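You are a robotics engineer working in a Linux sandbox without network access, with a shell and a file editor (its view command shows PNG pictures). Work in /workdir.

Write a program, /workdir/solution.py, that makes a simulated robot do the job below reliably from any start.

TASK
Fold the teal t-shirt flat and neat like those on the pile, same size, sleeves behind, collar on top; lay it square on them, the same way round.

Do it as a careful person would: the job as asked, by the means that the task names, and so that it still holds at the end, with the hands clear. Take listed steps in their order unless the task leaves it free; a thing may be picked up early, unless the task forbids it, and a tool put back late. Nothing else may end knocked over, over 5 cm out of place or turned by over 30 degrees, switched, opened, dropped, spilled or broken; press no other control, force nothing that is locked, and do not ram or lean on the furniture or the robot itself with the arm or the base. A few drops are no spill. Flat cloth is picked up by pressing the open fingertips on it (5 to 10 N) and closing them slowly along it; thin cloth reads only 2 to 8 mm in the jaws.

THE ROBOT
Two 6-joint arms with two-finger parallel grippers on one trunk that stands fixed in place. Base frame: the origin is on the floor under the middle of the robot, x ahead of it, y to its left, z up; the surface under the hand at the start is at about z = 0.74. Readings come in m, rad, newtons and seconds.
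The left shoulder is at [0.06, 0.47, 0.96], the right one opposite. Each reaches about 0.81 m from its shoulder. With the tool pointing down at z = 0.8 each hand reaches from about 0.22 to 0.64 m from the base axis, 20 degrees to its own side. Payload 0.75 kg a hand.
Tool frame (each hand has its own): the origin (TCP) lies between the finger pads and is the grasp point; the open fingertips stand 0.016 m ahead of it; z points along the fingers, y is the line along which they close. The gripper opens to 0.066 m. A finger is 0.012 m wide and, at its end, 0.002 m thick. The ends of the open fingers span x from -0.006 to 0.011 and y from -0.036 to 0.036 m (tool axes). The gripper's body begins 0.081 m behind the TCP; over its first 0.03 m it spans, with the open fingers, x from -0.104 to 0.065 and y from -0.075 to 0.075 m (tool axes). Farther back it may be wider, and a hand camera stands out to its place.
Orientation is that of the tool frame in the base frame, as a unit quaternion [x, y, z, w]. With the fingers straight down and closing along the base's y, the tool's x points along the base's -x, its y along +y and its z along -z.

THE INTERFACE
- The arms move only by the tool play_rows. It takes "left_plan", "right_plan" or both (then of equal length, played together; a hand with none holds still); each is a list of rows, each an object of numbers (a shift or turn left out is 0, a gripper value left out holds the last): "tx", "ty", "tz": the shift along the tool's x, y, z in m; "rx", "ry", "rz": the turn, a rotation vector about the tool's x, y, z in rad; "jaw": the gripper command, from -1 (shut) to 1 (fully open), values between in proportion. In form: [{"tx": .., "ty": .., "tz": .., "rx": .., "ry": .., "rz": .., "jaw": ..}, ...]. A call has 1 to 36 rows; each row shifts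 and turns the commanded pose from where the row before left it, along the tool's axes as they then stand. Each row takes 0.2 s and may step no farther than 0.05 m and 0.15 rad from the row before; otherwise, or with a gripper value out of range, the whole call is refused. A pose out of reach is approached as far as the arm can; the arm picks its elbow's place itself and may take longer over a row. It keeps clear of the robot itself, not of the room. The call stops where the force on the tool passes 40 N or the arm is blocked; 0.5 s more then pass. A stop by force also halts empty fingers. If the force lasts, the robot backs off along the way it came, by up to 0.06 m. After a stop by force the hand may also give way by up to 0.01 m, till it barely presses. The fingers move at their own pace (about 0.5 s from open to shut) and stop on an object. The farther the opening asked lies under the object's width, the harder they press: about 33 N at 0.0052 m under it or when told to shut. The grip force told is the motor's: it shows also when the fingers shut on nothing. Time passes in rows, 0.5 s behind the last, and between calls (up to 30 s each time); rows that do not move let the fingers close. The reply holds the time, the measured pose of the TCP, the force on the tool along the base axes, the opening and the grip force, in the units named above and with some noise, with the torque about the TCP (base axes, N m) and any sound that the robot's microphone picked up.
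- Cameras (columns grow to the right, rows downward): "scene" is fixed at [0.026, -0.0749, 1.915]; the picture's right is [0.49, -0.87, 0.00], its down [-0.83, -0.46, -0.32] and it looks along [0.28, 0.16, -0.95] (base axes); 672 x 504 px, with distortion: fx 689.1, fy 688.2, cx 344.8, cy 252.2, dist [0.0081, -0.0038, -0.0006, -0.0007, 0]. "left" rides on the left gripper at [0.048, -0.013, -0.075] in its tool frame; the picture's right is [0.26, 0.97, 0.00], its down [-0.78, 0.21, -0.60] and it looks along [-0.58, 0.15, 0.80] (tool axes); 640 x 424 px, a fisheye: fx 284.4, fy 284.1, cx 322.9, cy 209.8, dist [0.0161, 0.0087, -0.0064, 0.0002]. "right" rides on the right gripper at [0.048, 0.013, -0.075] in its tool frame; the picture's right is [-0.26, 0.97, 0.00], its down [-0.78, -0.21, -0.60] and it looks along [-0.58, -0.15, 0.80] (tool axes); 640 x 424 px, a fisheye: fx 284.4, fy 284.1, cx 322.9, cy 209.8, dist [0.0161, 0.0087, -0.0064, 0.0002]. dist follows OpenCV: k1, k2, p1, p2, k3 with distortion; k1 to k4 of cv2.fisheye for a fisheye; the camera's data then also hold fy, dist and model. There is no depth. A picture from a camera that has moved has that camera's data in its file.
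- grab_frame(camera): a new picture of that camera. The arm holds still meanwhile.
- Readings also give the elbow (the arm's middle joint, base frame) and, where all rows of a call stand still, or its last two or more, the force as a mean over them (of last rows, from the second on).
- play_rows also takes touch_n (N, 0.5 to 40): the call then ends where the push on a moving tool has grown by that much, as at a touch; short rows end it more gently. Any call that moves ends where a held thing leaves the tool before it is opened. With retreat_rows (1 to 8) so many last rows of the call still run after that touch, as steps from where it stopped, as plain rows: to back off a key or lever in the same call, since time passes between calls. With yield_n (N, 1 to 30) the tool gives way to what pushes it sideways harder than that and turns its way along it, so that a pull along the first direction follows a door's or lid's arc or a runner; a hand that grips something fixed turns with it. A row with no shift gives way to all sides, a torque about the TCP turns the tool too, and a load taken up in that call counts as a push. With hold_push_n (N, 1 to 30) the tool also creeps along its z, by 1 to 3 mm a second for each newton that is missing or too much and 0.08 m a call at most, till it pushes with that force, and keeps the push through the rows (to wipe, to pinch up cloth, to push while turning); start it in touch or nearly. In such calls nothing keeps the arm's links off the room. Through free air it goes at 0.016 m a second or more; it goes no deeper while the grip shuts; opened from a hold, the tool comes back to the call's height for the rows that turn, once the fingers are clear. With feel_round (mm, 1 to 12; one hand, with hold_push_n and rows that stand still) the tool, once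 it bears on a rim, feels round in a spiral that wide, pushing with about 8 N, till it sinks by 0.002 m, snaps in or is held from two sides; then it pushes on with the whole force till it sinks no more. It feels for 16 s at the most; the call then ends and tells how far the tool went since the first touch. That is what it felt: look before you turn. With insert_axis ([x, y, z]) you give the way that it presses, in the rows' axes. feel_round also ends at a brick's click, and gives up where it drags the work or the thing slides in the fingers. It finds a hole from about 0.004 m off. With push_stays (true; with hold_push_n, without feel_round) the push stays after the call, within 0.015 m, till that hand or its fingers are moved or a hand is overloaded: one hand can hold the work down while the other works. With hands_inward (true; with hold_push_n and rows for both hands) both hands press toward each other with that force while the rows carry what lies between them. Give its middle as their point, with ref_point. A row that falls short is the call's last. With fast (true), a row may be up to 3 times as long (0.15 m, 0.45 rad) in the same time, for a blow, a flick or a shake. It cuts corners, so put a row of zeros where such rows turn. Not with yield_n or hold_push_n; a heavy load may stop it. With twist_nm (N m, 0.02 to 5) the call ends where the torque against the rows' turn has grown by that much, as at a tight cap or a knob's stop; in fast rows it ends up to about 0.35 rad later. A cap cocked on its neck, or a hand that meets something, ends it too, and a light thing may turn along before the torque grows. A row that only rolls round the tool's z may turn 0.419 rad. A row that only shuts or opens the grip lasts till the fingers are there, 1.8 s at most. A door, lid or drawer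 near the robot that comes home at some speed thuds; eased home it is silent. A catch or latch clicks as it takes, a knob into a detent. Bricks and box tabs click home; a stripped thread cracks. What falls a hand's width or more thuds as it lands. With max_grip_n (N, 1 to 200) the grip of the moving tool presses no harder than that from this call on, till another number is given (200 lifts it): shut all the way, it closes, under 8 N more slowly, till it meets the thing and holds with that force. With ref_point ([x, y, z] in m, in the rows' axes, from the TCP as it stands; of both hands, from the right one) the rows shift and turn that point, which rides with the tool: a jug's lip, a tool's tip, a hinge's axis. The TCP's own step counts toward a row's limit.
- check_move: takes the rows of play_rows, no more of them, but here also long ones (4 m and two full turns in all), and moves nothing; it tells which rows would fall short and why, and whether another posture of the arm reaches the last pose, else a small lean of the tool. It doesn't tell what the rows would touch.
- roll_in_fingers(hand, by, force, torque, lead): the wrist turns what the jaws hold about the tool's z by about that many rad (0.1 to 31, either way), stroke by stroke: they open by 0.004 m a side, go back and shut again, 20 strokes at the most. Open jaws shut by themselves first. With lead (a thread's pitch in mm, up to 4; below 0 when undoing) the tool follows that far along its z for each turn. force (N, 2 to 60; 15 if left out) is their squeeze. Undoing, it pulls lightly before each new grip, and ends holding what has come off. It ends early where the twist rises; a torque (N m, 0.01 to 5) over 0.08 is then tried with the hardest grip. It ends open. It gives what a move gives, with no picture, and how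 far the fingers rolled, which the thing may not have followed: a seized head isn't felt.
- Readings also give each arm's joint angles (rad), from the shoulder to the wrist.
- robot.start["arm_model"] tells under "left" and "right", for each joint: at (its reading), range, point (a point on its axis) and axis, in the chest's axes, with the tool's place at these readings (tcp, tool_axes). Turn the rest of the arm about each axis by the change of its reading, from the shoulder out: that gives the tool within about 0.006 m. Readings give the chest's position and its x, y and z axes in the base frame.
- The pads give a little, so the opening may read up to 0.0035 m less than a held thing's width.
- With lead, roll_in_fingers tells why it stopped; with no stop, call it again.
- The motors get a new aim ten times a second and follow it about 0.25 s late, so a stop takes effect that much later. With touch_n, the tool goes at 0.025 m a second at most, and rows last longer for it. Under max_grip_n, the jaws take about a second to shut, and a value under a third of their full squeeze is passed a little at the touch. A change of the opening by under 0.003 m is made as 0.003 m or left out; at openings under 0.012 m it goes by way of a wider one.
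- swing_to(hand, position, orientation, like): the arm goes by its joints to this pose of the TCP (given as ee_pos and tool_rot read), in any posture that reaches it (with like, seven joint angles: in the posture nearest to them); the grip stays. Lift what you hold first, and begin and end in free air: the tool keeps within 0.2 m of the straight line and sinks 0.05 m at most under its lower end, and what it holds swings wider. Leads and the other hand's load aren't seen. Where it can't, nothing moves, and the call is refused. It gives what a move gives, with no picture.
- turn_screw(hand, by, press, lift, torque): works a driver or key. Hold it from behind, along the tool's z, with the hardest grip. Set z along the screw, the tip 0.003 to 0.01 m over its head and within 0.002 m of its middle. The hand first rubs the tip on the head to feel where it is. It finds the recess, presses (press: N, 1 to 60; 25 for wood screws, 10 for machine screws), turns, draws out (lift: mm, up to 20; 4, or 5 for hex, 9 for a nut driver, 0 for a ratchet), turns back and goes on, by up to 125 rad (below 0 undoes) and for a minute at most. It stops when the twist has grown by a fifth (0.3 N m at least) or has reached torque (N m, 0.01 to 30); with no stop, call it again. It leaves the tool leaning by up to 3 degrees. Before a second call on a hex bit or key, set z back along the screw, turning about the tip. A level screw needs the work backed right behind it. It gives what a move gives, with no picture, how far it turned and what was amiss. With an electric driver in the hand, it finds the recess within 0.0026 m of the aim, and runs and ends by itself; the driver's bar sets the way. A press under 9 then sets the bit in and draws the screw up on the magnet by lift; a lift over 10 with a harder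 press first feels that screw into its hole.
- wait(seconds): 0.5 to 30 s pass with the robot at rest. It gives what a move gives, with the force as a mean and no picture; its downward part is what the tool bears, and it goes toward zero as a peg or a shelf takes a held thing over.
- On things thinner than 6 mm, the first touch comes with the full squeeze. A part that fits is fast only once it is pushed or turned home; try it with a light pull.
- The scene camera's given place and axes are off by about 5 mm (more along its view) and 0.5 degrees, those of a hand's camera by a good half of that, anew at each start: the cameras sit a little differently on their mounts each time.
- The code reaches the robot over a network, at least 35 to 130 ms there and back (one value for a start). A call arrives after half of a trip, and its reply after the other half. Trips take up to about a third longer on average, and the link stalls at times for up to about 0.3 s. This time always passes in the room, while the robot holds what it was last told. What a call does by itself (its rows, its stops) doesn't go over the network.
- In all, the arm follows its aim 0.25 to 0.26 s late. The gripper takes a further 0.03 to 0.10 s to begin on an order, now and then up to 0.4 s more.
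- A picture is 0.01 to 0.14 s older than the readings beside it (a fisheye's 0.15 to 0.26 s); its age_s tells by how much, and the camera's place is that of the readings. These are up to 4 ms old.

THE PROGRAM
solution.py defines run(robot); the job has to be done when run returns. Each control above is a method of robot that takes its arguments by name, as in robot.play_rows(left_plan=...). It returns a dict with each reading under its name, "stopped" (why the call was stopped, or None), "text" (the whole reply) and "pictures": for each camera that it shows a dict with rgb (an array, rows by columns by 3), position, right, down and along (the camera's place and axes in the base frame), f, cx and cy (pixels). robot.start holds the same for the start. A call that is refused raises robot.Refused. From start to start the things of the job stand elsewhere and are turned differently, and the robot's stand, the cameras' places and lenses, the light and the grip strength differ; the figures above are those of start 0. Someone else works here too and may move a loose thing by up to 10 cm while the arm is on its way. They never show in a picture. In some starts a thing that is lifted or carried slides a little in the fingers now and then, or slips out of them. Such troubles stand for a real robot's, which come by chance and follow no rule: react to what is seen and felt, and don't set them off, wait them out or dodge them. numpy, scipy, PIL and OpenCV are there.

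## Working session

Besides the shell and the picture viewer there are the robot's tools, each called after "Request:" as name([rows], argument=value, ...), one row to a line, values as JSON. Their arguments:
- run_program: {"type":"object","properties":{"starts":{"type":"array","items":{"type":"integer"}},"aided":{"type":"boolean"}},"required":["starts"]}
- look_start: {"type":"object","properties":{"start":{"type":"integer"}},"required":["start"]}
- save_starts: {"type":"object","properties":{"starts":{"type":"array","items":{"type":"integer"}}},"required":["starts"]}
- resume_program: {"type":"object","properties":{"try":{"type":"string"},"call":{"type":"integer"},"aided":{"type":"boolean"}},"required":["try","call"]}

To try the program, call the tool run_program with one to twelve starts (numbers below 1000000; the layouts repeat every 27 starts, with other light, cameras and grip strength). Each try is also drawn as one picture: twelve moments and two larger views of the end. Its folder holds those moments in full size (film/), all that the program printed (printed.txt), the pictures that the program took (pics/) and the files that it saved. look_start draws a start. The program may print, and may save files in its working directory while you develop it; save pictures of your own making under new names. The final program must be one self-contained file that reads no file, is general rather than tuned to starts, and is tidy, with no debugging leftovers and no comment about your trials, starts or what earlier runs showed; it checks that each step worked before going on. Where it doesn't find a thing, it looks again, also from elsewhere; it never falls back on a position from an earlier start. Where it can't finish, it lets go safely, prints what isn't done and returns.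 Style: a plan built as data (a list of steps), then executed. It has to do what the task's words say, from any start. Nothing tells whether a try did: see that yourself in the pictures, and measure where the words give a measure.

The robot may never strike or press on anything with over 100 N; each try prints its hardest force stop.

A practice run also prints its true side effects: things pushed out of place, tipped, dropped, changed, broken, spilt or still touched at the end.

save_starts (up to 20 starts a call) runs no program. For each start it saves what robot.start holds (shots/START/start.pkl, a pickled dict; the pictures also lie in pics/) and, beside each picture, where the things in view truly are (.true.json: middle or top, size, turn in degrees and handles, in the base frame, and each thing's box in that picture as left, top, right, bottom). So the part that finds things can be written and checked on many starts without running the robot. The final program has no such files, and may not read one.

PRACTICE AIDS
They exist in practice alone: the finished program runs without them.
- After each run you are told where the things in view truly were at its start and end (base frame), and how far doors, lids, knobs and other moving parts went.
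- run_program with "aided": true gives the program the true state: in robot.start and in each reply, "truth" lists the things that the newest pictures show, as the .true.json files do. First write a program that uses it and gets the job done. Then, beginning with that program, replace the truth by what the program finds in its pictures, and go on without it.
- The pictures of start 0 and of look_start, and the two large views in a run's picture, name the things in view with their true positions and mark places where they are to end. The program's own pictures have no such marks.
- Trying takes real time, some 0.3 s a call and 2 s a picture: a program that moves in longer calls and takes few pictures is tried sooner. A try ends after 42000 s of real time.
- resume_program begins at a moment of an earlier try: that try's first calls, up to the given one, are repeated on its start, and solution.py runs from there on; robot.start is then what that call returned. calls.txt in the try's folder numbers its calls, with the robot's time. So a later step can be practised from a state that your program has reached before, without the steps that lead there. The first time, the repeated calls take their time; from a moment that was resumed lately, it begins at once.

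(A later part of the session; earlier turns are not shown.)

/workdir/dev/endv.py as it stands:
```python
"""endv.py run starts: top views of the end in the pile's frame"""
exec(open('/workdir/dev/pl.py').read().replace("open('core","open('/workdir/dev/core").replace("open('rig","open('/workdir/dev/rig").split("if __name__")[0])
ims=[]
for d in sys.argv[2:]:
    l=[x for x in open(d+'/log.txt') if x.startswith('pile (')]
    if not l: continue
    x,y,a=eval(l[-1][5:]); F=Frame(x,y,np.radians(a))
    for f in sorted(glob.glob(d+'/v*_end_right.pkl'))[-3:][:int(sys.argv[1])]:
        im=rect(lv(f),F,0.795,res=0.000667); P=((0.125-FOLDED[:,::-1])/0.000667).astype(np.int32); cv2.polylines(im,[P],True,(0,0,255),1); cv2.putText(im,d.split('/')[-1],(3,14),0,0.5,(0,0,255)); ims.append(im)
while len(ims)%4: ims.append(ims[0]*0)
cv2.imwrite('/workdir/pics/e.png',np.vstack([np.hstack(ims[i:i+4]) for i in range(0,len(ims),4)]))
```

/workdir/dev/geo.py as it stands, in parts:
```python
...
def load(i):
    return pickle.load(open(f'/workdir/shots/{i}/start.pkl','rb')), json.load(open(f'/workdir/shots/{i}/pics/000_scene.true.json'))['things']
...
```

```bash
cd /workdir/runs; python3 ../dev/endv.py 1 018_start{0,1,3,14,18,26,21,4,7,12,22}; for s in 0 18 4 1 26 7 3 9 12 14 21 22; do echo "## $s"; grep -E 'PROBE|^found|^dragged|^lifted|TROUBLE' 018_start$s/log.txt | sed -n '2,40p' | cut -c1-120 | sed 's/PROBE //; s/300\. //g' ; done | head -150
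```

```text
## 0
dragged (0.299,-0.035,-0.8) 107 159
drag (22,-112,13) (2,134,5) (272,210,3) (276,-171,83) (342,0,2) top 92
arc (17,-41,12) (3,134,2) (276,199,3) (269,30,18) (339,-13,2) top 26
open (8,-19,16) (9,144,2) (278,199,2) (258,54,10) (336,-14,2) top 22
found (0.294,-0.028,-4.4) [ 71.  65. -10.] 384 458
dragged (0.302,0.025,1.2) 76 184
drag (10,-28,16) (21,129,15) (277,199,10) (260,64,10) (340,0,2) top 22
arc (10,-32,16) (19,47,14) (271,-31,16) (255,66,9) (339,4,2) top 22
open (11,-35,16) (15,34,17) (262,-57,17) (261,53,9) (339,-13,2) top 23
found (0.305,0.021,0.5) [ 76.  66.  73.  69. -10.] 368 417
lifted (0.197,0.021,0.3) 132 132
lift (99,-32,172) (94,29,170) (268,-50,17) (260,60,8) (342,-2,2) top 175
arc (322,-30,36) (320,28,35) (270,-50,15) (261,60,6) (342,-2,2) top 46
open (330,-30,6) (334,26,10) (269,-51,16) (261,60,7) (342,-2,2) top 41
found (0.196,0.019,0.1) [ 75.  73.  77.  69. 179.] 228 255
## 18
dragged (0.295,-0.042,1.8) 76 123
drag (23,-110,18) (-3,135,5) (264,212,3) (271,-196,13) (340,4,2) top 21
arc (18,-40,11) (-4,136,2) (265,206,3) (265,30,19) (333,-4,2) top 32
open (5,-12,22) (1,144,2) (269,202,2) (261,49,10) (330,-9,2) top 29
found (0.289,-0.036,-1.0) [ 63.  69. -10.] 421 451
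dragged (0.301,0.026,0.7) 70 152
drag (6,-15,14) (17,131,20) (273,206,10) (262,56,10) (335,0,2) top 27
arc (5,-20,15) (14,45,11) (267,-25,19) (259,56,10) (333,2,2) top 28
open (6,-37,15) (9,23,17) (268,-48,13) (261,43,9) (334,-10,2) top 25
found (0.301,0.006,0.9) [ 81.  86.  64.  62. -10.] 351 389
lifted (0.197,0.004,0.8) 109 113
lift (93,-15,169) (97,32,167) (273,-29,13) (268,62,8) (341,7,2) top 170
arc (321,-11,35) (328,41,29) (276,-29,10) (270,62,7) (340,6,2) top 46
open (331,-10,4) (333,39,6) (275,-29,10) (269,62,8) (340,6,2) top 33
found (0.197,0.011,0.5) [ 75.  83.  64.  68. 179.] 219 236
## 4
dragged (0.303,-0.001,-1.8) 136 187
drag (27,-111,15) (6,135,5) (275,210,3) (277,-196,11) (349,0,2) top 21
arc (23,-40,13) (5,135,4) (276,206,3) (272,28,17) (346,-4,2) top 27
open (12,-18,14) (10,141,3) (279,203,2) (266,53,8) (343,-7,2) top 20
found (0.298,0.004,-4.2) [ 70.  66. -10.] 512 550
dragged (0.299,0.028,0.5) 123 210
drag (16,-24,14) (32,128,17) (282,202,10) (268,60,9) (347,1,2) top 26
arc (14,-29,14) (23,45,14) (275,-26,20) (262,63,9) (344,7,2) top 32
open (14,-31,14) (21,29,21) (271,-40,13) (261,64,9) (342,8,2) top 23
found (0.299,0.022,0.9) [ 80.  83.  72.  56. -10.] 390 455
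lifted (0.195,0.021,0.9) 138 153
lift (107,-29,175) (111,37,179) (274,-37,14) (269,67,7) (348,8,2) top 179
arc (329,-19,39) (331,46,40) (275,-37,9) (269,67,7) (348,8,2) top 48
open (345,-16,5) (344,41,6) (274,-38,10) (269,67,7) (347,8,2) top 39
found (0.194,0.036,-0.5) [ 74.  76.  77.  69. 184.] 244 277
## 1
dragged (0.299,-0.038,1.2) 129 198
drag (19,-112,18) (0,137,4) (266,214,3) (272,-193,8) (341,5,2) top 19
arc (14,-39,16) (-2,139,2) (268,210,3) (269,35,20) (336,0,2) top 23
open (1,-36,15) (-1,139,2) (268,208,2) (261,52,11) (335,0,2) top 21
found (0.293,-0.036,-0.4) [ 81.  68. -10.] 492 558
dragged (0.296,0.038,-2.2) 99 140
drag (6,-36,15) (21,124,19) (270,208,16) (265,56,11) (341,8,2) top 26
arc (4,-42,15) (19,45,14) (267,-21,26) (261,59,8) (338,13,2) top 29
open (4,-42,15) (9,31,18) (266,-38,18) (261,60,7) (338,13,2) top 25
found (0.294,0.031,-0.4) [ 73.  77.  79.  68. -10.] 430 506
lifted (0.199,0.021,-0.7) 162 162
lift (95,-22,172) (95,47,167) (269,-41,17) (263,56,7) (341,9,2) top 172
arc (320,-22,36) (320,43,32) (273,-41,10) (264,56,5) (342,9,2) top 41
open (339,-25,9) (330,45,6) (272,-42,10) (264,57,6) (342,9,2) top 40
found (0.199,0.010,2.0) [ 72.  76.  75.  74. 180.] 257 317
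TROUBLE the shirt is not where it was
found (0.199,0.008,2.4) [ 74.  75.  73.  74. 180.] 268 325
## 26
dragged (0.297,-0.040,2.8) 138 191
drag (19,-112,21) (-4,138,4) (264,213,3) (266,-199,12) (337,4,2) top 21
arc (17,-40,16) (-6,136,2) (265,209,3) (267,30,23) (331,-3,2) top 41
open (12,-32,14) (-6,136,2) (265,209,3) (257,52,12) (331,-3,2) top 33
found (0.294,-0.041,2.1) [ 78.  70. -10.] 484 533
dragged (0.294,0.033,-0.9) 69 202
drag (14,-29,12) (20,124,20) (272,206,9) (262,56,12) (337,3,2) top 30
arc (11,-36,12) (12,42,16) (265,-23,22) (255,55,16) (333,10,2) top 29
open (11,-37,12) (5,33,18) (262,-34,14) (255,56,14) (332,9,2) top 29
found (0.291,0.029,0.4) [ 78.  80.  81.  66. -10.] 387 454
lifted (0.197,0.028,0.0) 149 154
lift (86,-24,165) (87,35,168) (266,-37,14) (262,54,14) (337,4,2) top 174
arc (313,-14,32) (313,40,35) (268,-37,10) (263,54,10) (337,4,2) top 44
open (330,-18,14) (329,40,9) (267,-37,10) (262,54,11) (336,4,2) top 37
found (0.197,0.030,0.1) [ 72.  81.  71.  73. 181.] 247 280
## 7
dragged (0.301,-0.038,1.3) 79 130
drag (12,-118,19) (-6,134,4) (261,210,3) (262,-197,10) (334,0,2) top 20
arc (11,-44,16) (-6,135,2) (262,208,3) (263,28,20) (332,-1,2) top 34
open (4,-42,12) (-6,135,2) (262,208,3) (254,46,10) (332,-1,2) top 25
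found (0.301,-0.039,1.0) [ 82.  72. -10.] 415 460
dragged (0.297,0.033,-0.9) 70 162
drag (4,-38,15) (16,121,14) (264,201,10) (253,50,11) (333,2,2) top 26
arc (2,-42,14) (12,40,12) (261,-29,22) (249,51,11) (329,8,2) top 26
open (2,-49,15) (2,29,22) (259,-40,16) (245,52,10) (326,12,2) top 27
found (0.293,0.022,3.1) [ 74.  70.  82.  76. -10.] 303 366
lifted (0.199,0.020,2.7) 133 136
lift (87,-35,169) (87,38,172) (261,-48,16) (257,45,9) (334,-3,2) top 174
arc (316,-40,36) (309,39,37) (263,-48,9) (257,46,5) (334,-2,2) top 45
open (332,-41,8) (327,37,8) (262,-48,10) (257,46,7) (334,-2,2) top 44
found (0.198,0.021,2.0) [ 77.  74.  80.  75. 182.] 215 282
## 3
dragged (0.309,0.011,-3.3) 139 221
drag (18,-116,17) (0,133,5) (267,205,3) (266,-201,12) (338,-4,2) top 20
arc (15,-41,14) (0,133,4) (268,204,3) (265,24,19) (338,-4,2) top 35
open (7,-28,14) (1,135,3) (271,201,2) (257,52,11) (337,-6,2) top 19
found (0.308,0.013,-4.2) [ 74.  64. -10.] 525 570
dragged (0.302,0.031,-1.3) 111 169
drag (5,-30,14) (16,124,16) (268,203,9) (256,56,11) (337,-1,2) top 24
arc (4,-35,14) (14,45,10) (268,-28,18) (250,59,10) (333,4,2) top 34
open (6,-49,14) (2,26,16) (262,-47,12) (246,58,9) (329,6,2) top 30
found (0.300,0.011,1.7) [ 82.  86.  73.  54. -10.] 403 496
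lifted (0.204,0.000,1.2) 131 153
lift (91,-21,168) (84,58,173) (263,-40,13) (256,65,8) (336,9,2) top 173
arc (318,-18,33) (314,56,38) (263,-40,9) (256,65,7) (336,9,2) top 49
open (329,-19,11) (333,47,7) (262,-41,10) (256,65,8) (335,9,2) top 48
found (0.201,0.005,2.4) [ 75.  77.  75.  70. 182.] 255 308
## 9
dragged (0.305,-0.034,-1.6) 197 221
drag (11,-117,18) (-5,131,5) (264,205,3) (264,-175,81) (332,-4,2) top 91
arc (10,-41,14) (-4,132,3) (265,198,3) (262,27,17) (330,-14,2) top 30
open (3,-22,14) (-4,134,3) (266,196,2) (254,51,7) (328,-14,2) top 21
found (0.300,-0.032,-3.7) [ 68.  64. -10.] 452 475
dragged (0.300,0.029,0.1) 118 185
drag (7,-22,14) (16,124,16) (268,198,13) (259,60,9) (334,-1,2) top 23
arc (3,-27,14) (10,42,13) (264,-29,19) (251,63,9) (330,5,2) top 21
open (6,-34,14) (4,30,21) (263,-40,12) (248,64,8) (327,8,2) top 26
found (0.293,0.021,3.5) [ 70.  77.  73.  66. -10.] 384 431
lifted (0.195,0.007,2.7) 167 167
lift (82,-16,161) (89,45,166) (265,-48,12) (257,58,7) (334,-3,2) top 174
arc (315,-21,25) (312,40,35) (266,-47,9) (259,58,5) (334,-3,2) top 45
open (323,-21,4) (338,38,13) (265,-48,10) (258,58,6) (334,-4,2) top 47
found (0.194,0.015,1.2) [ 72.  78.  82.  68. 184.] 280 298
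TROUBLE the shirt is not where it was
found (0.194,0.016,1.1) [ 71.  78.  86.  67. 184.] 278 296
TROUBLE the shirt is not where it was
found (0.194,0.017,1.0) [ 70.  78.  86.  67. 184.] 276 294
TROUBLE the shirt is not where it was
found (0.194,0.017,0.9) [ 70.  78.  87.  67. 184.] 275 294
## 12
dragged (0.300,-0.038,-0.2) 147 202
drag (24,-111,18) (1,134,4) (269,214,3) (275,-169,82) (341,4,2) top 92
arc (19,-37,12) (2,136,2) (271,205,3) (269,32,18) (338,-6,2) top 29
open (10,-24,16) (3,137,2) (272,201,2) (264,48,9) (336,-9,2) top 23
found (0.296,-0.038,-2.8) [ 70.  67. -10.] 502 536
dragged (0.300,0.028,0.5) 101 151
drag (14,-25,14) (20,126,12) (274,204,12) (266,60,9) (341,5,2) top 23
arc (11,-31,14) (16,46,12) (269,-23,19) (258,64,9) (336,14,2) top 31
open (9,-50,14) (6,29,21) (257,-63,17) (257,42,7) (334,-9,2) top 24
found (0.295,0.005,1.4) [ 78.  75.  73.  64. -10.] 411 472
lifted (0.193,0.001,1.5) 130 131
lift (102,-22,173) (98,51,172) (262,-44,18) (267,61,7) (342,8,2) top 179
arc (324,-19,40) (317,52,39) (266,-43,12) (267,61,7) (342,8,2) top 51
```

View /workdir/pics/e.png

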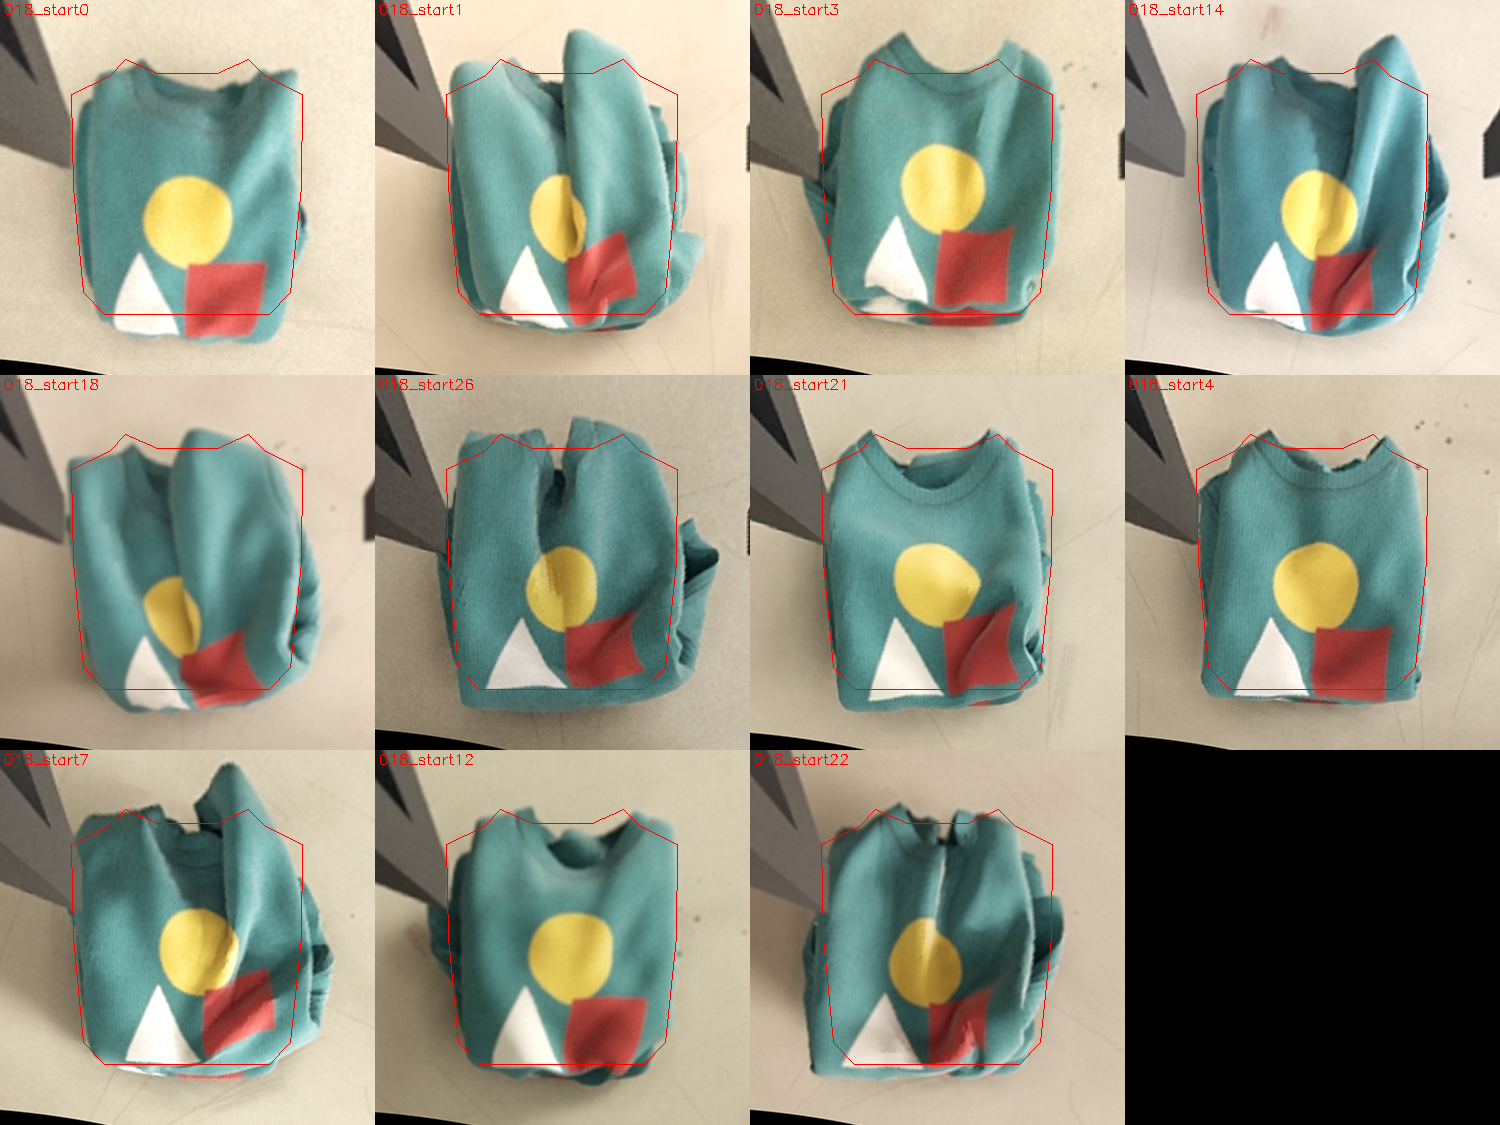

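```bash
cd /workdir/runs; F=""; for s in 0 1 3 14 18 26 21 4 7 12 22 9; do F="$F $(ls 018_start$s/v*_look_right.pkl | tail -1):o"; done; python3 ../dev/vm.py 4 crop=0.33,0.59,-0.11,0.15 z=0.76 $F; cp ../pics/m.png ../pics/m1.png; F=""; for s in 4 0 18 26; do F="$F $(ls 018_start$s/v*_hang_left.pkl | tr '\n' ' ') $(ls 018_start$s/v*_lay_left.pkl| tr '\n' ' ')"; done; python3 ../dev/vm.py 4 $F; grep -H '^way' 018*/log.txt
```

```text
018_start0/log.txt:way -1.5707963267948966 0.3665191429188092
018_start1/log.txt:way -1.5707963267948966 0.6108652381980153
018_start1/log.txt:way -1.5707963267948966 0.6108652381980153
018_start12/log.txt:way -1.5707963267948966 0.6108652381980153
018_start14/log.txt:way -1.5707963267948966 0.4886921905584123
018_start18/log.txt:way -1.5707963267948966 0.0
018_start21/log.txt:way -1.5707963267948966 0.6108652381980153
018_start22/log.txt:way 1.5707963267948966 0.6108652381980153
018_start26/log.txt:way -1.5707963267948966 0.0
018_start3/log.txt:way -1.5707963267948966 0.6108652381980153
018_start4/log.txt:way -1.5707963267948966 0.4886921905584123
018_start7/log.txt:way 1.5707963267948966 0.6108652381980153
018_start9/log.txt:way -1.5707963267948966 0.6108652381980153
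018_start9/log.txt:way -1.5707963267948966 0.6108652381980153
018_start9/log.txt:way -1.5707963267948966 0.6108652381980153
```

View /workdir/pics/m1.png

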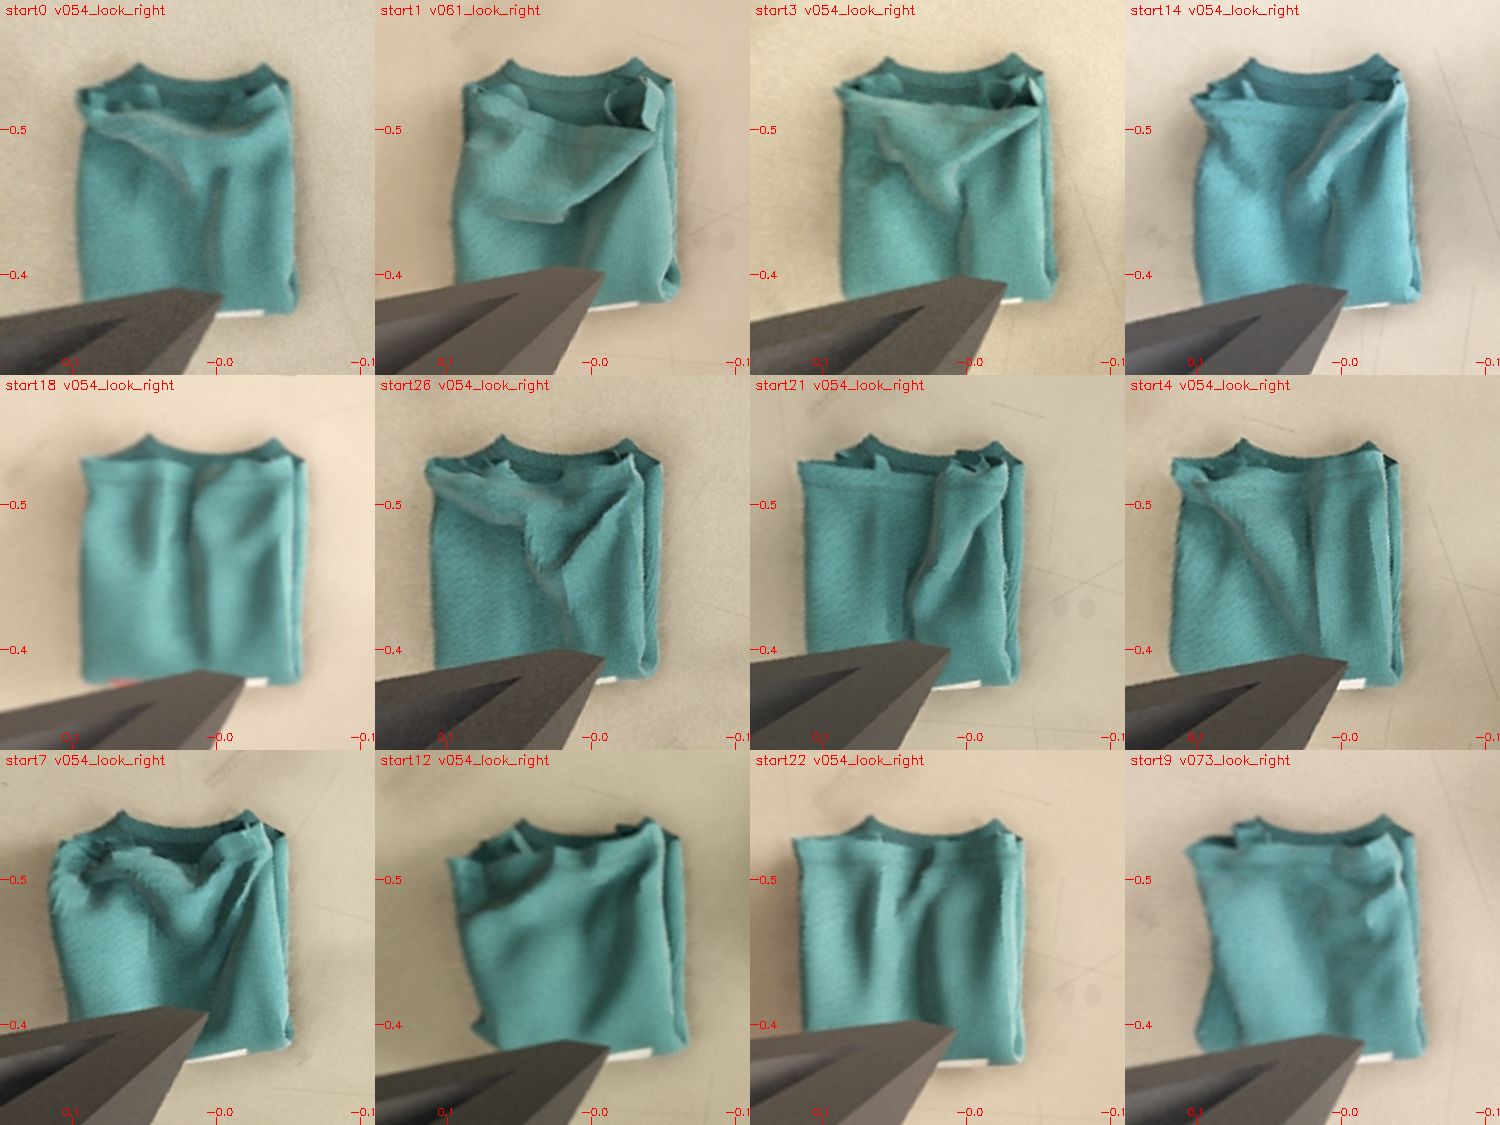

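View /workdir/pics/m.png

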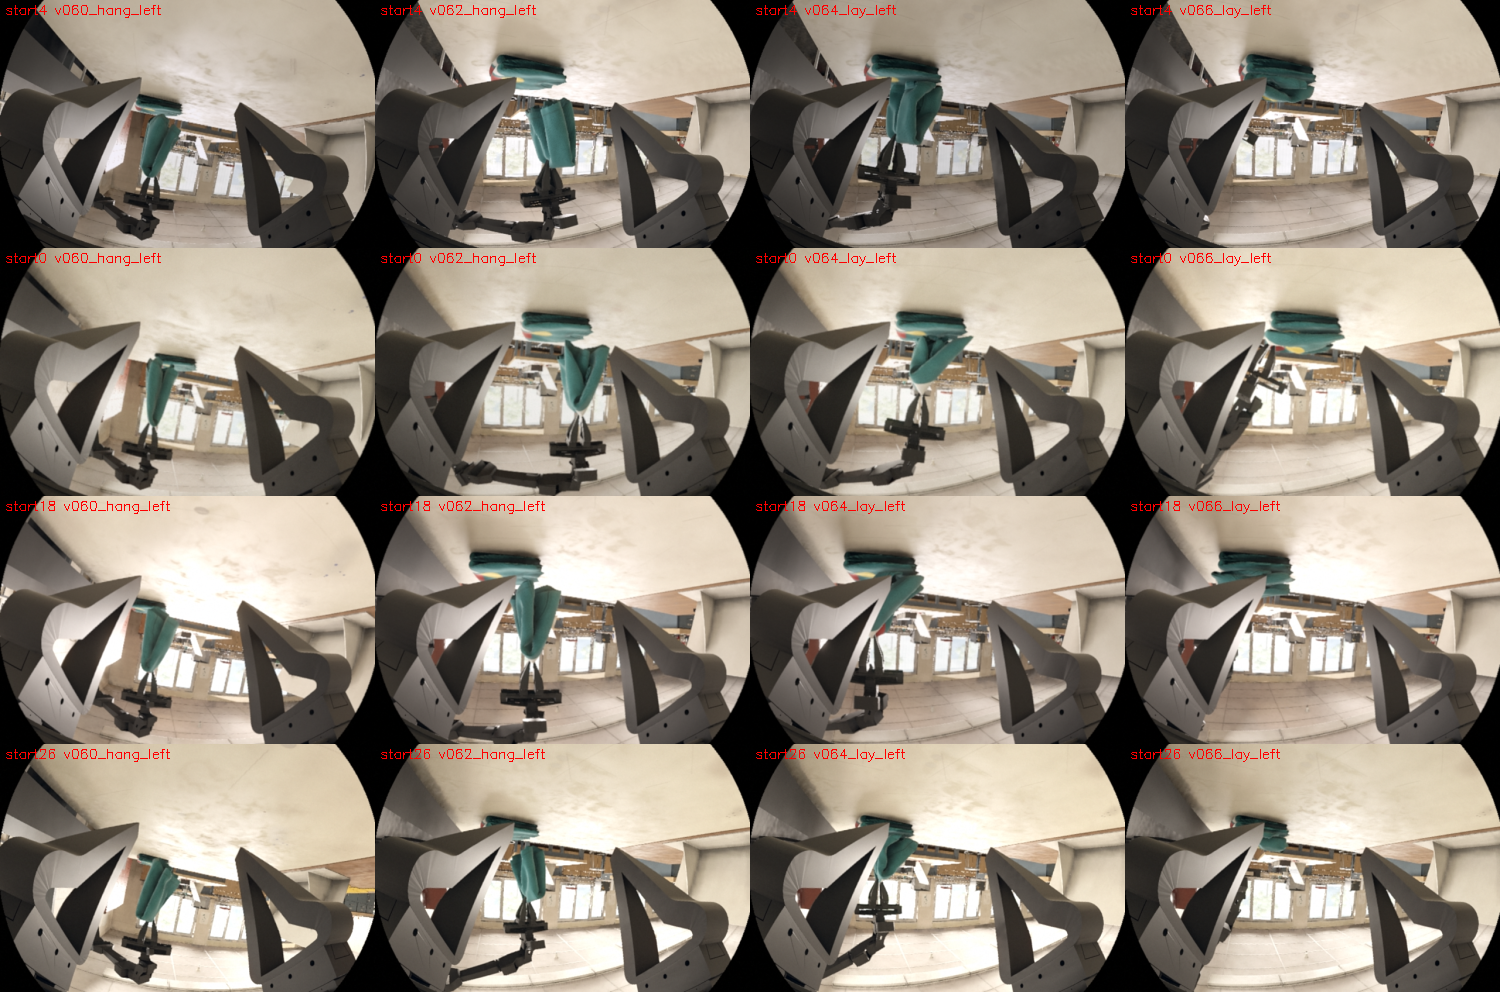

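```bash
cd /workdir/runs; cat > ../dev/crop.py <<'EOF'
"""crop.py COLS x0,x1,y0,y1 [flip] files: montage of raw crops"""
import sys,pickle,cv2,numpy as np,os
cols=int(sys.argv[1]); x0,x1,y0,y1=map(int,sys.argv[2].split(',')); fs=sys.argv[3:]; flip=fs[0]=='flip'; fs=fs[flip:]; W=1500//cols; ims=[]
for f in fs:
    im=pickle.load(open(f,'rb'))['rgb'][y0:y1,x0:x1,::-1]
    if flip: im=im[::-1,::-1]
    im=cv2.resize(np.ascontiguousarray(im),(W,int(W*(y1-y0)/(x1-x0))),interpolation=cv2.INTER_CUBIC); im=(255*(im/255.)**0.75).astype(np.uint8)
    cv2.putText(im,f[9:-4],(3,12),0,0.4,(0,0,255),1); ims.append(im)
while len(ims)%cols: ims.append(ims[0]*0)
cv2.imwrite('/workdir/pics/m.png',np.vstack([np.hstack(ims[i:i+cols]) for i in range(0,len(ims),cols)]))
EOF
F=""; for s in 0 3 21 4 12 1 14 18 26 7 22; do F="$F $(ls 018_start$s/v*_hang_right.pkl | tail -2 | tr '\n' ' ') $(ls 018_start$s/v*_lay_right.pkl| head -1)"; done; python3 ../dev/crop.py 6 130,520,40,400 $F
```

```text
(no output)
```

View /workdir/pics/m.png

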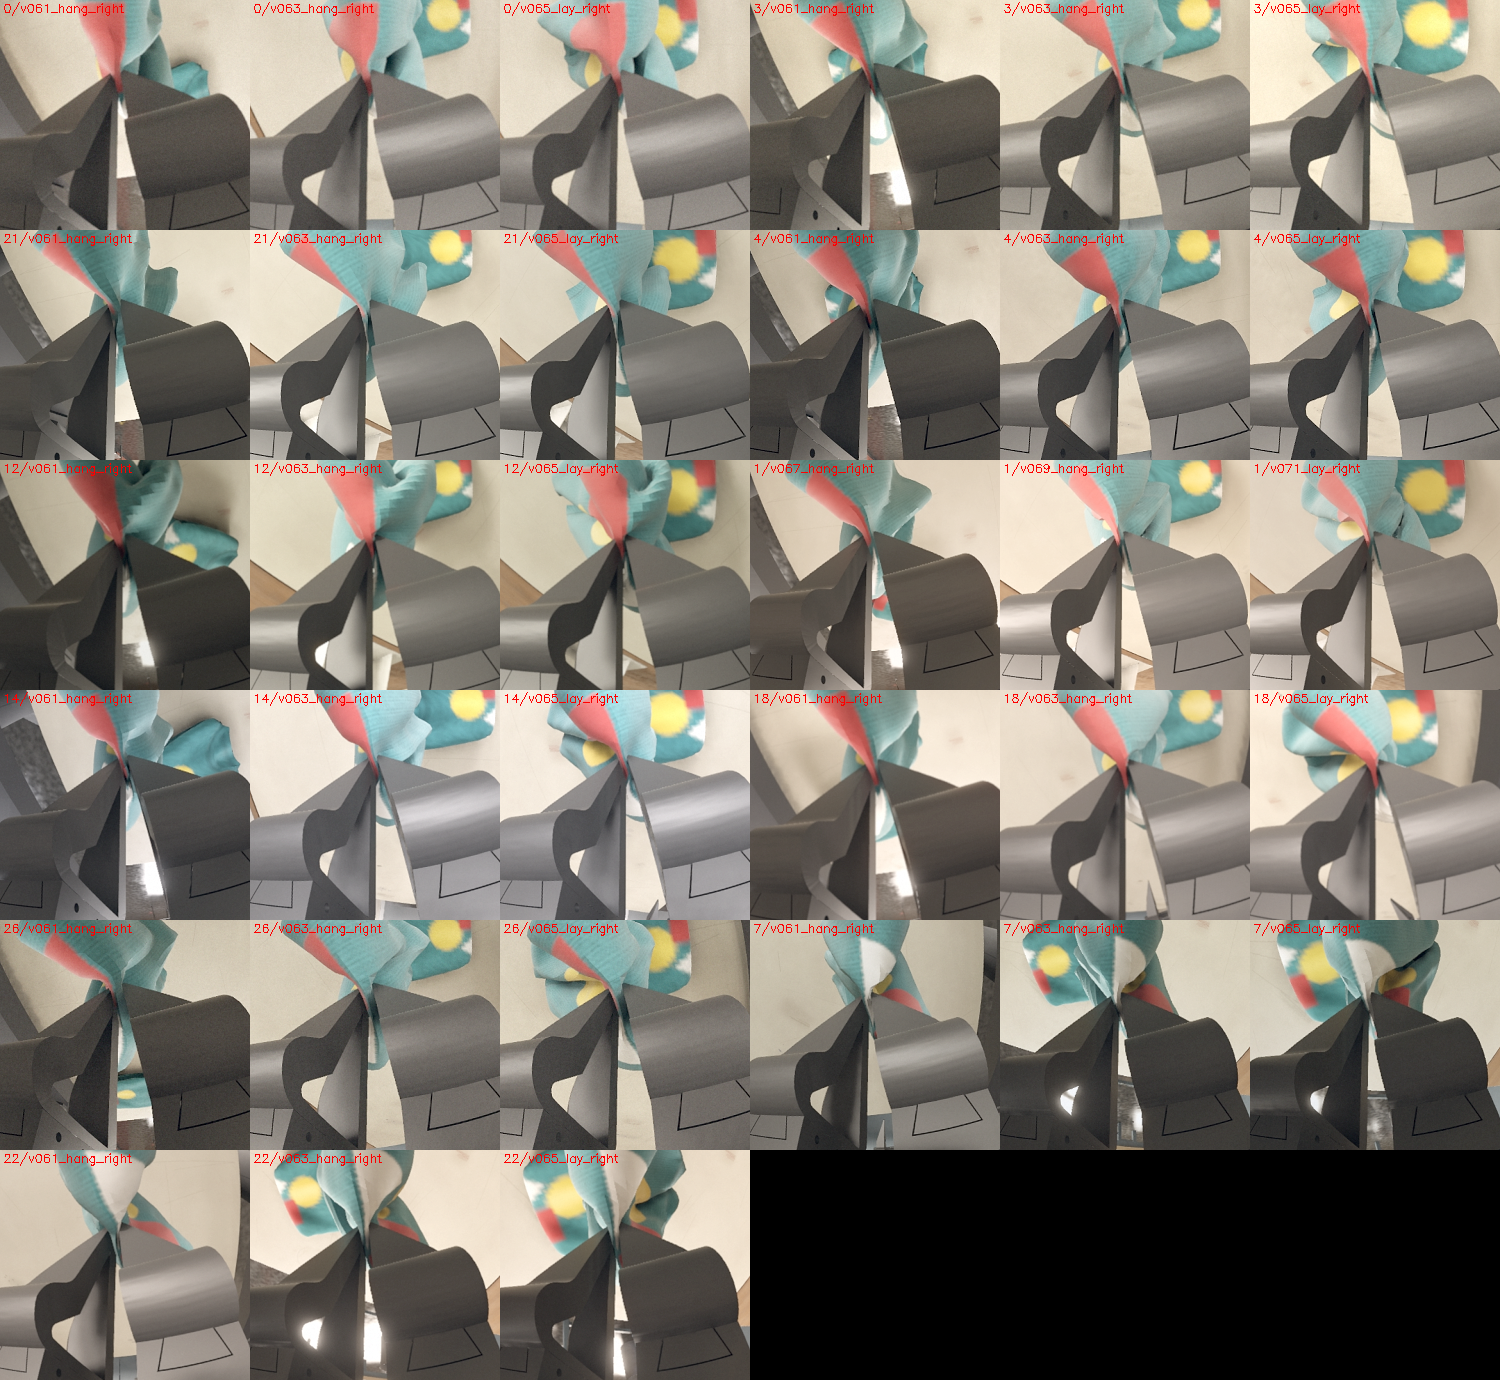

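```bash
cd /workdir/runs; for s in 18 22 4 21 9 12 0 14 3 26 7 1; do echo "## $s"; awk '/===== half/{p=1} p' 018_start$s/log.txt | grep -E '^(close|aim|hover)' | cut -c1-140 | sed 's/t=[0-9/]* //; s/xy=\[[^]]*\] //' | head -9; done; grep -n "" 018_start18/calls.txt | sed -n '170,200p' | cut -c1-150
```

```text
## 18
hover 202 217 [-1.5 -1.6]
aim left [-1.8 -1.2]
aim right [-1.  -1.3]
close    l h=1.8 a=[ 91.   3. -16.] d=[-2.3 -1.1  0.4] F=[-4.0, 3.8, 11.7] w=3.7 g=9
close    r h=2.6 a=[-89.   2.  16.] d=[-4.7  3.8  0.8] F=[-4.6, -5.6, 10.5] w=3.3 g=11
hover 96 121 [ 0.4 -3. ]
aim right [-0.1 -0. ]
close    r h=3.8 a=[-89.   6.   0.] d=[-6.9  5.6  2.5] F=[-6.7, -7.4, 12.5] w=3.3 g=33
## 22
hover 166 178 [ 1.8 -1.8]
aim left [1.1 0.5]
aim right [ 2.4 -1.5]
close    l h=1.5 a=[ 89.   3. -16.] d=[-1.4 -3.   1.3] F=[-4.4, 3.8, 13.1] w=4.0 g=9
close    r h=2.7 a=[-90.   3.  16.] d=[-2.3  2.8  0.7] F=[-4.6, -6.3, 13.1] w=4.1 g=7
hover 114 159 [3.7 0.7]
aim right [3.  0.1]
close    r h=4.7 a=[90.  6.  3.] d=[-4.5  5.6  3.2] F=[-4.7, -4.8, 15.2] w=3.8 g=24
## 4
hover 197 208 [0.2 0.1]
aim left [-0.3  0.1]
aim right [0.4 0.2]
close    l h=0.6 a=[ 90.   3. -16.] d=[-0.7 -2.6  0.5] F=[-3.9, 4.0, 12.0] w=4.6 g=4
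close    r h=1.3 a=[-89.   3.  16.] d=[-3.8  2.8  0.4] F=[-4.3, -4.8, 11.5] w=2.8 g=33
hover 97 119 [ 0.1 -2. ]
aim right [-0.7 -0. ]
close    r h=3.9 a=[-90.   6.   2.] d=[-4.8  5.9  3.9] F=[-4.2, -3.1, 14.6] w=4.7 g=33
## 21
hover 199 209 [ 2.2 -0.8]
aim left [1.1 0. ]
aim right [ 2.6 -0.9]
close    l h=1.4 a=[ 89.   3. -16.] d=[-2.1 -3.3  0.7] F=[-4.1, 5.0, 11.4] w=2.8 g=27
close    r h=0.5 a=[-90.   3.  16.] d=[0.3 1.6 1.7] F=[-4.9, -6.0, 13.0] w=5.2 g=5
hover 99 110 [-1.6 -2.4]
aim right [-3.8 -0.1]
close    r h=3.9 a=[-91.   6.   1.] d=[-2.4  3.1  2.5] F=[-7.5, -10.5, 13.2] w=4.2 g=32
## 9
hover 182 192 [7.7 0.9]
aim left [ 6.3 -1. ]
aim right [6.9 1.1]
close    l h=1.1 a=[ 93.   4. -16.] d=[-0.6 -3.3  1.7] F=[-5.4, 5.1, 14.1] w=4.2 g=10
close    r h=2.9 a=[-86.   1.  16.] d=[-3.2  2.5  0.9] F=[-4.8, -5.1, 12.0] w=2.8 g=9
hover 75 148 [  0.7 -26.4]
hover 64 161 [  0.5 -44.5]
hover 63 162 [  1.3 -58.1]
## 12
hover 204 215 [ 3.  -0.5]
aim left [2.2 0.6]
aim right [ 2.9 -1.5]
close    l h=0.9 a=[ 91.   3. -16.] d=[-3.  -2.5  1. ] F=[-5.1, 3.6, 10.8] w=3.2 g=22
close    r h=2.8 a=[-88.   2.  16.] d=[-1.   3.7  0.9] F=[-4.7, -4.5, 10.0] w=3.6 g=22
hover 76 116 [ 3.6 -2.1]
aim right [0.2 0. ]
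close    r h=5.2 a=[-87.   6.   0.] d=[-2.3  6.6  3.2] F=[-6.1, -7.7, 15.6] w=3.8 g=22
## 0
hover 181 188 [-0.2 -0.1]
aim left [ 0.3 -0.4]
aim right [-0.9 -0.1]
close    l h=3.3 a=[ 90.   3. -16.] d=[-0.3 -2.7  1. ] F=[-5.5, 6.1, 16.1] w=4.0 g=9
close    r h=2.8 a=[-89.   3.  16.] d=[-3.5  3.2  1.3] F=[-4.6, -4.4, 8.6] w=2.8 g=9
hover 108 110 [-1.2 -5.5]
aim right [-2.  -0.1]
close    r h=3.6 a=[-90.   6.   0.] d=[-5.  3.  2.] F=[-6.4, -7.2, 10.8] w=3.6 g=33
## 14
hover 186 193 [ 2.7 -0.9]
aim left [ 2.7 -1.3]
aim right [ 2.1 -0.4]
close    l h=3.3 a=[ 91.   3. -16.] d=[-0.5 -1.6  1.3] F=[-4.5, 5.3, 15.5] w=2.2 g=33
close    r h=3.0 a=[-88.   2.  16.] d=[-2.9  3.4  1. ] F=[-4.8, -5.3, 11.8] w=2.4 g=33
hover 98 98 [-0.4  0.2]
aim right [-1.1 -0. ]
close    r h=4.0 a=[-87.   6.   0.] d=[-5.   4.3  2.4] F=[-6.5, -8.0, 13.7] w=3.2 g=33
## 3
hover 193 209 [ 0.7 -0.9]
aim left [-0.7 -1. ]
aim right [1.2 0.9]
close    l h=0.9 a=[ 91.   3. -15.] d=[-2.6 -2.   0.8] F=[-4.6, 4.1, 11.3] w=3.7 g=8
close    r h=3.1 a=[-88.   2.  16.] d=[-3.6  6.   1.4] F=[-3.4, -5.5, 11.1] w=3.5 g=9
hover 102 143 [-0.4 -4.4]
aim right [-1.5 -0. ]
close    r h=5.2 a=[-87.   6.   0.] d=[-6.4  8.1  3.6] F=[-8.0, -8.4, 15.2] w=4.7 g=10
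## 26
hover 196 205 [ 3.5 -0.9]
aim left [ 1.4 -0.3]
aim right [ 4.3 -0.1]
close    l h=2.4 a=[ 90.   3. -16.] d=[-2.6 -1.9  0.4] F=[-5.3, 4.7, 10.1] w=4.0 g=8
close    r h=0.9 a=[-89.   3.  16.] d=[-2.3  1.6  0.4] F=[-4.6, -4.5, 12.2] w=2.5 g=33
hover 104 106 [ 0.5 -3.5]
aim right [-1.1 -0. ]
close    r h=4.3 a=[-89.   7.  -0.] d=[-4.1  3.4  4.1] F=[-7.5, -8.8, 14.5] w=4.2 g=12
## 7
hover 174 179 [3.3 0.1]
aim left [ 2.9 -1.4]
aim right [2.6 0.9]
close    l h=1.2 a=[ 93.   4. -16.] d=[-3.9 -4.3  1.1] F=[-3.6, 4.6, 9.9] w=2.7 g=21
close    r h=3.0 a=[-87.   3.  16.] d=[2.4 1.3 1.3] F=[-4.4, -6.4, 15.4] w=5.4 g=5
hover 117 156 [-0.4 -1.6]
aim right [-0.6 -0. ]
close    r h=4.0 a=[92.  7. -0.] d=[-0.2  1.1  2. ] F=[-7.1, -9.0, 16.8] w=6.1 g=7
## 1
hover 190 233 [ 2.  -0.3]
aim left [ 1.7 -0.5]
aim right [1.9 0.4]
close    l h=4.4 a=[ 89.   3. -16.] d=[-0.4 -3.1  2.2] F=[-4.1, 4.9, 13.3] w=2.2 g=33
close    r h=4.5 a=[-90.   3.  16.] d=[-2.2  1.6  2.2] F=[-2.7, -5.1, 12.3] w=3.8 g=8
hover 83 184 [  0.2 -17. ]
hover 101 181 [ 0.8 -4.9]
aim right [-1.6 -0.1]
close    r h=6.8 a=[-87.   6.   0.] d=[-2.9  4.3  4.9] F=[-6.9, -9.1, 17.2] w=6.7 g=5
170:170 236.9 s wait
171:171 237.1 s grab_frame
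172:172 240.1 s play_rows
173:173 240.2 s grab_frame
174:174 240.6 s grab_frame
175:175 242.3 s play_rows
176:176 243.4 s wait
177:177 243.5 s grab_frame
178:178 246.5 s play_rows
179:179 247.7 s wait
180:180 247.8 s grab_frame
181:181 250.9 s play_rows
182:182 251.0 s check_move
183:183 251.2 s check_move
184:184 251.3 s check_move
185:185 251.4 s check_move
186:186 251.6 s check_move
187:187 251.7 s check_move
188:188 251.8 s check_move
189:189 252.0 s check_move
190:190 252.1 s check_move
191:191 252.3 s check_move
192:192 252.4 s check_move
193:193 256.1 s play_rows
194:194 257.2 s wait
195:195 257.3 s grab_frame
196:196 258.4 s play_rows
197:197 260.6 s play_rows
198:198 261.4 s play_rows
199:199 263.9 s play_rows
200:200 267.0 s play_rows
```

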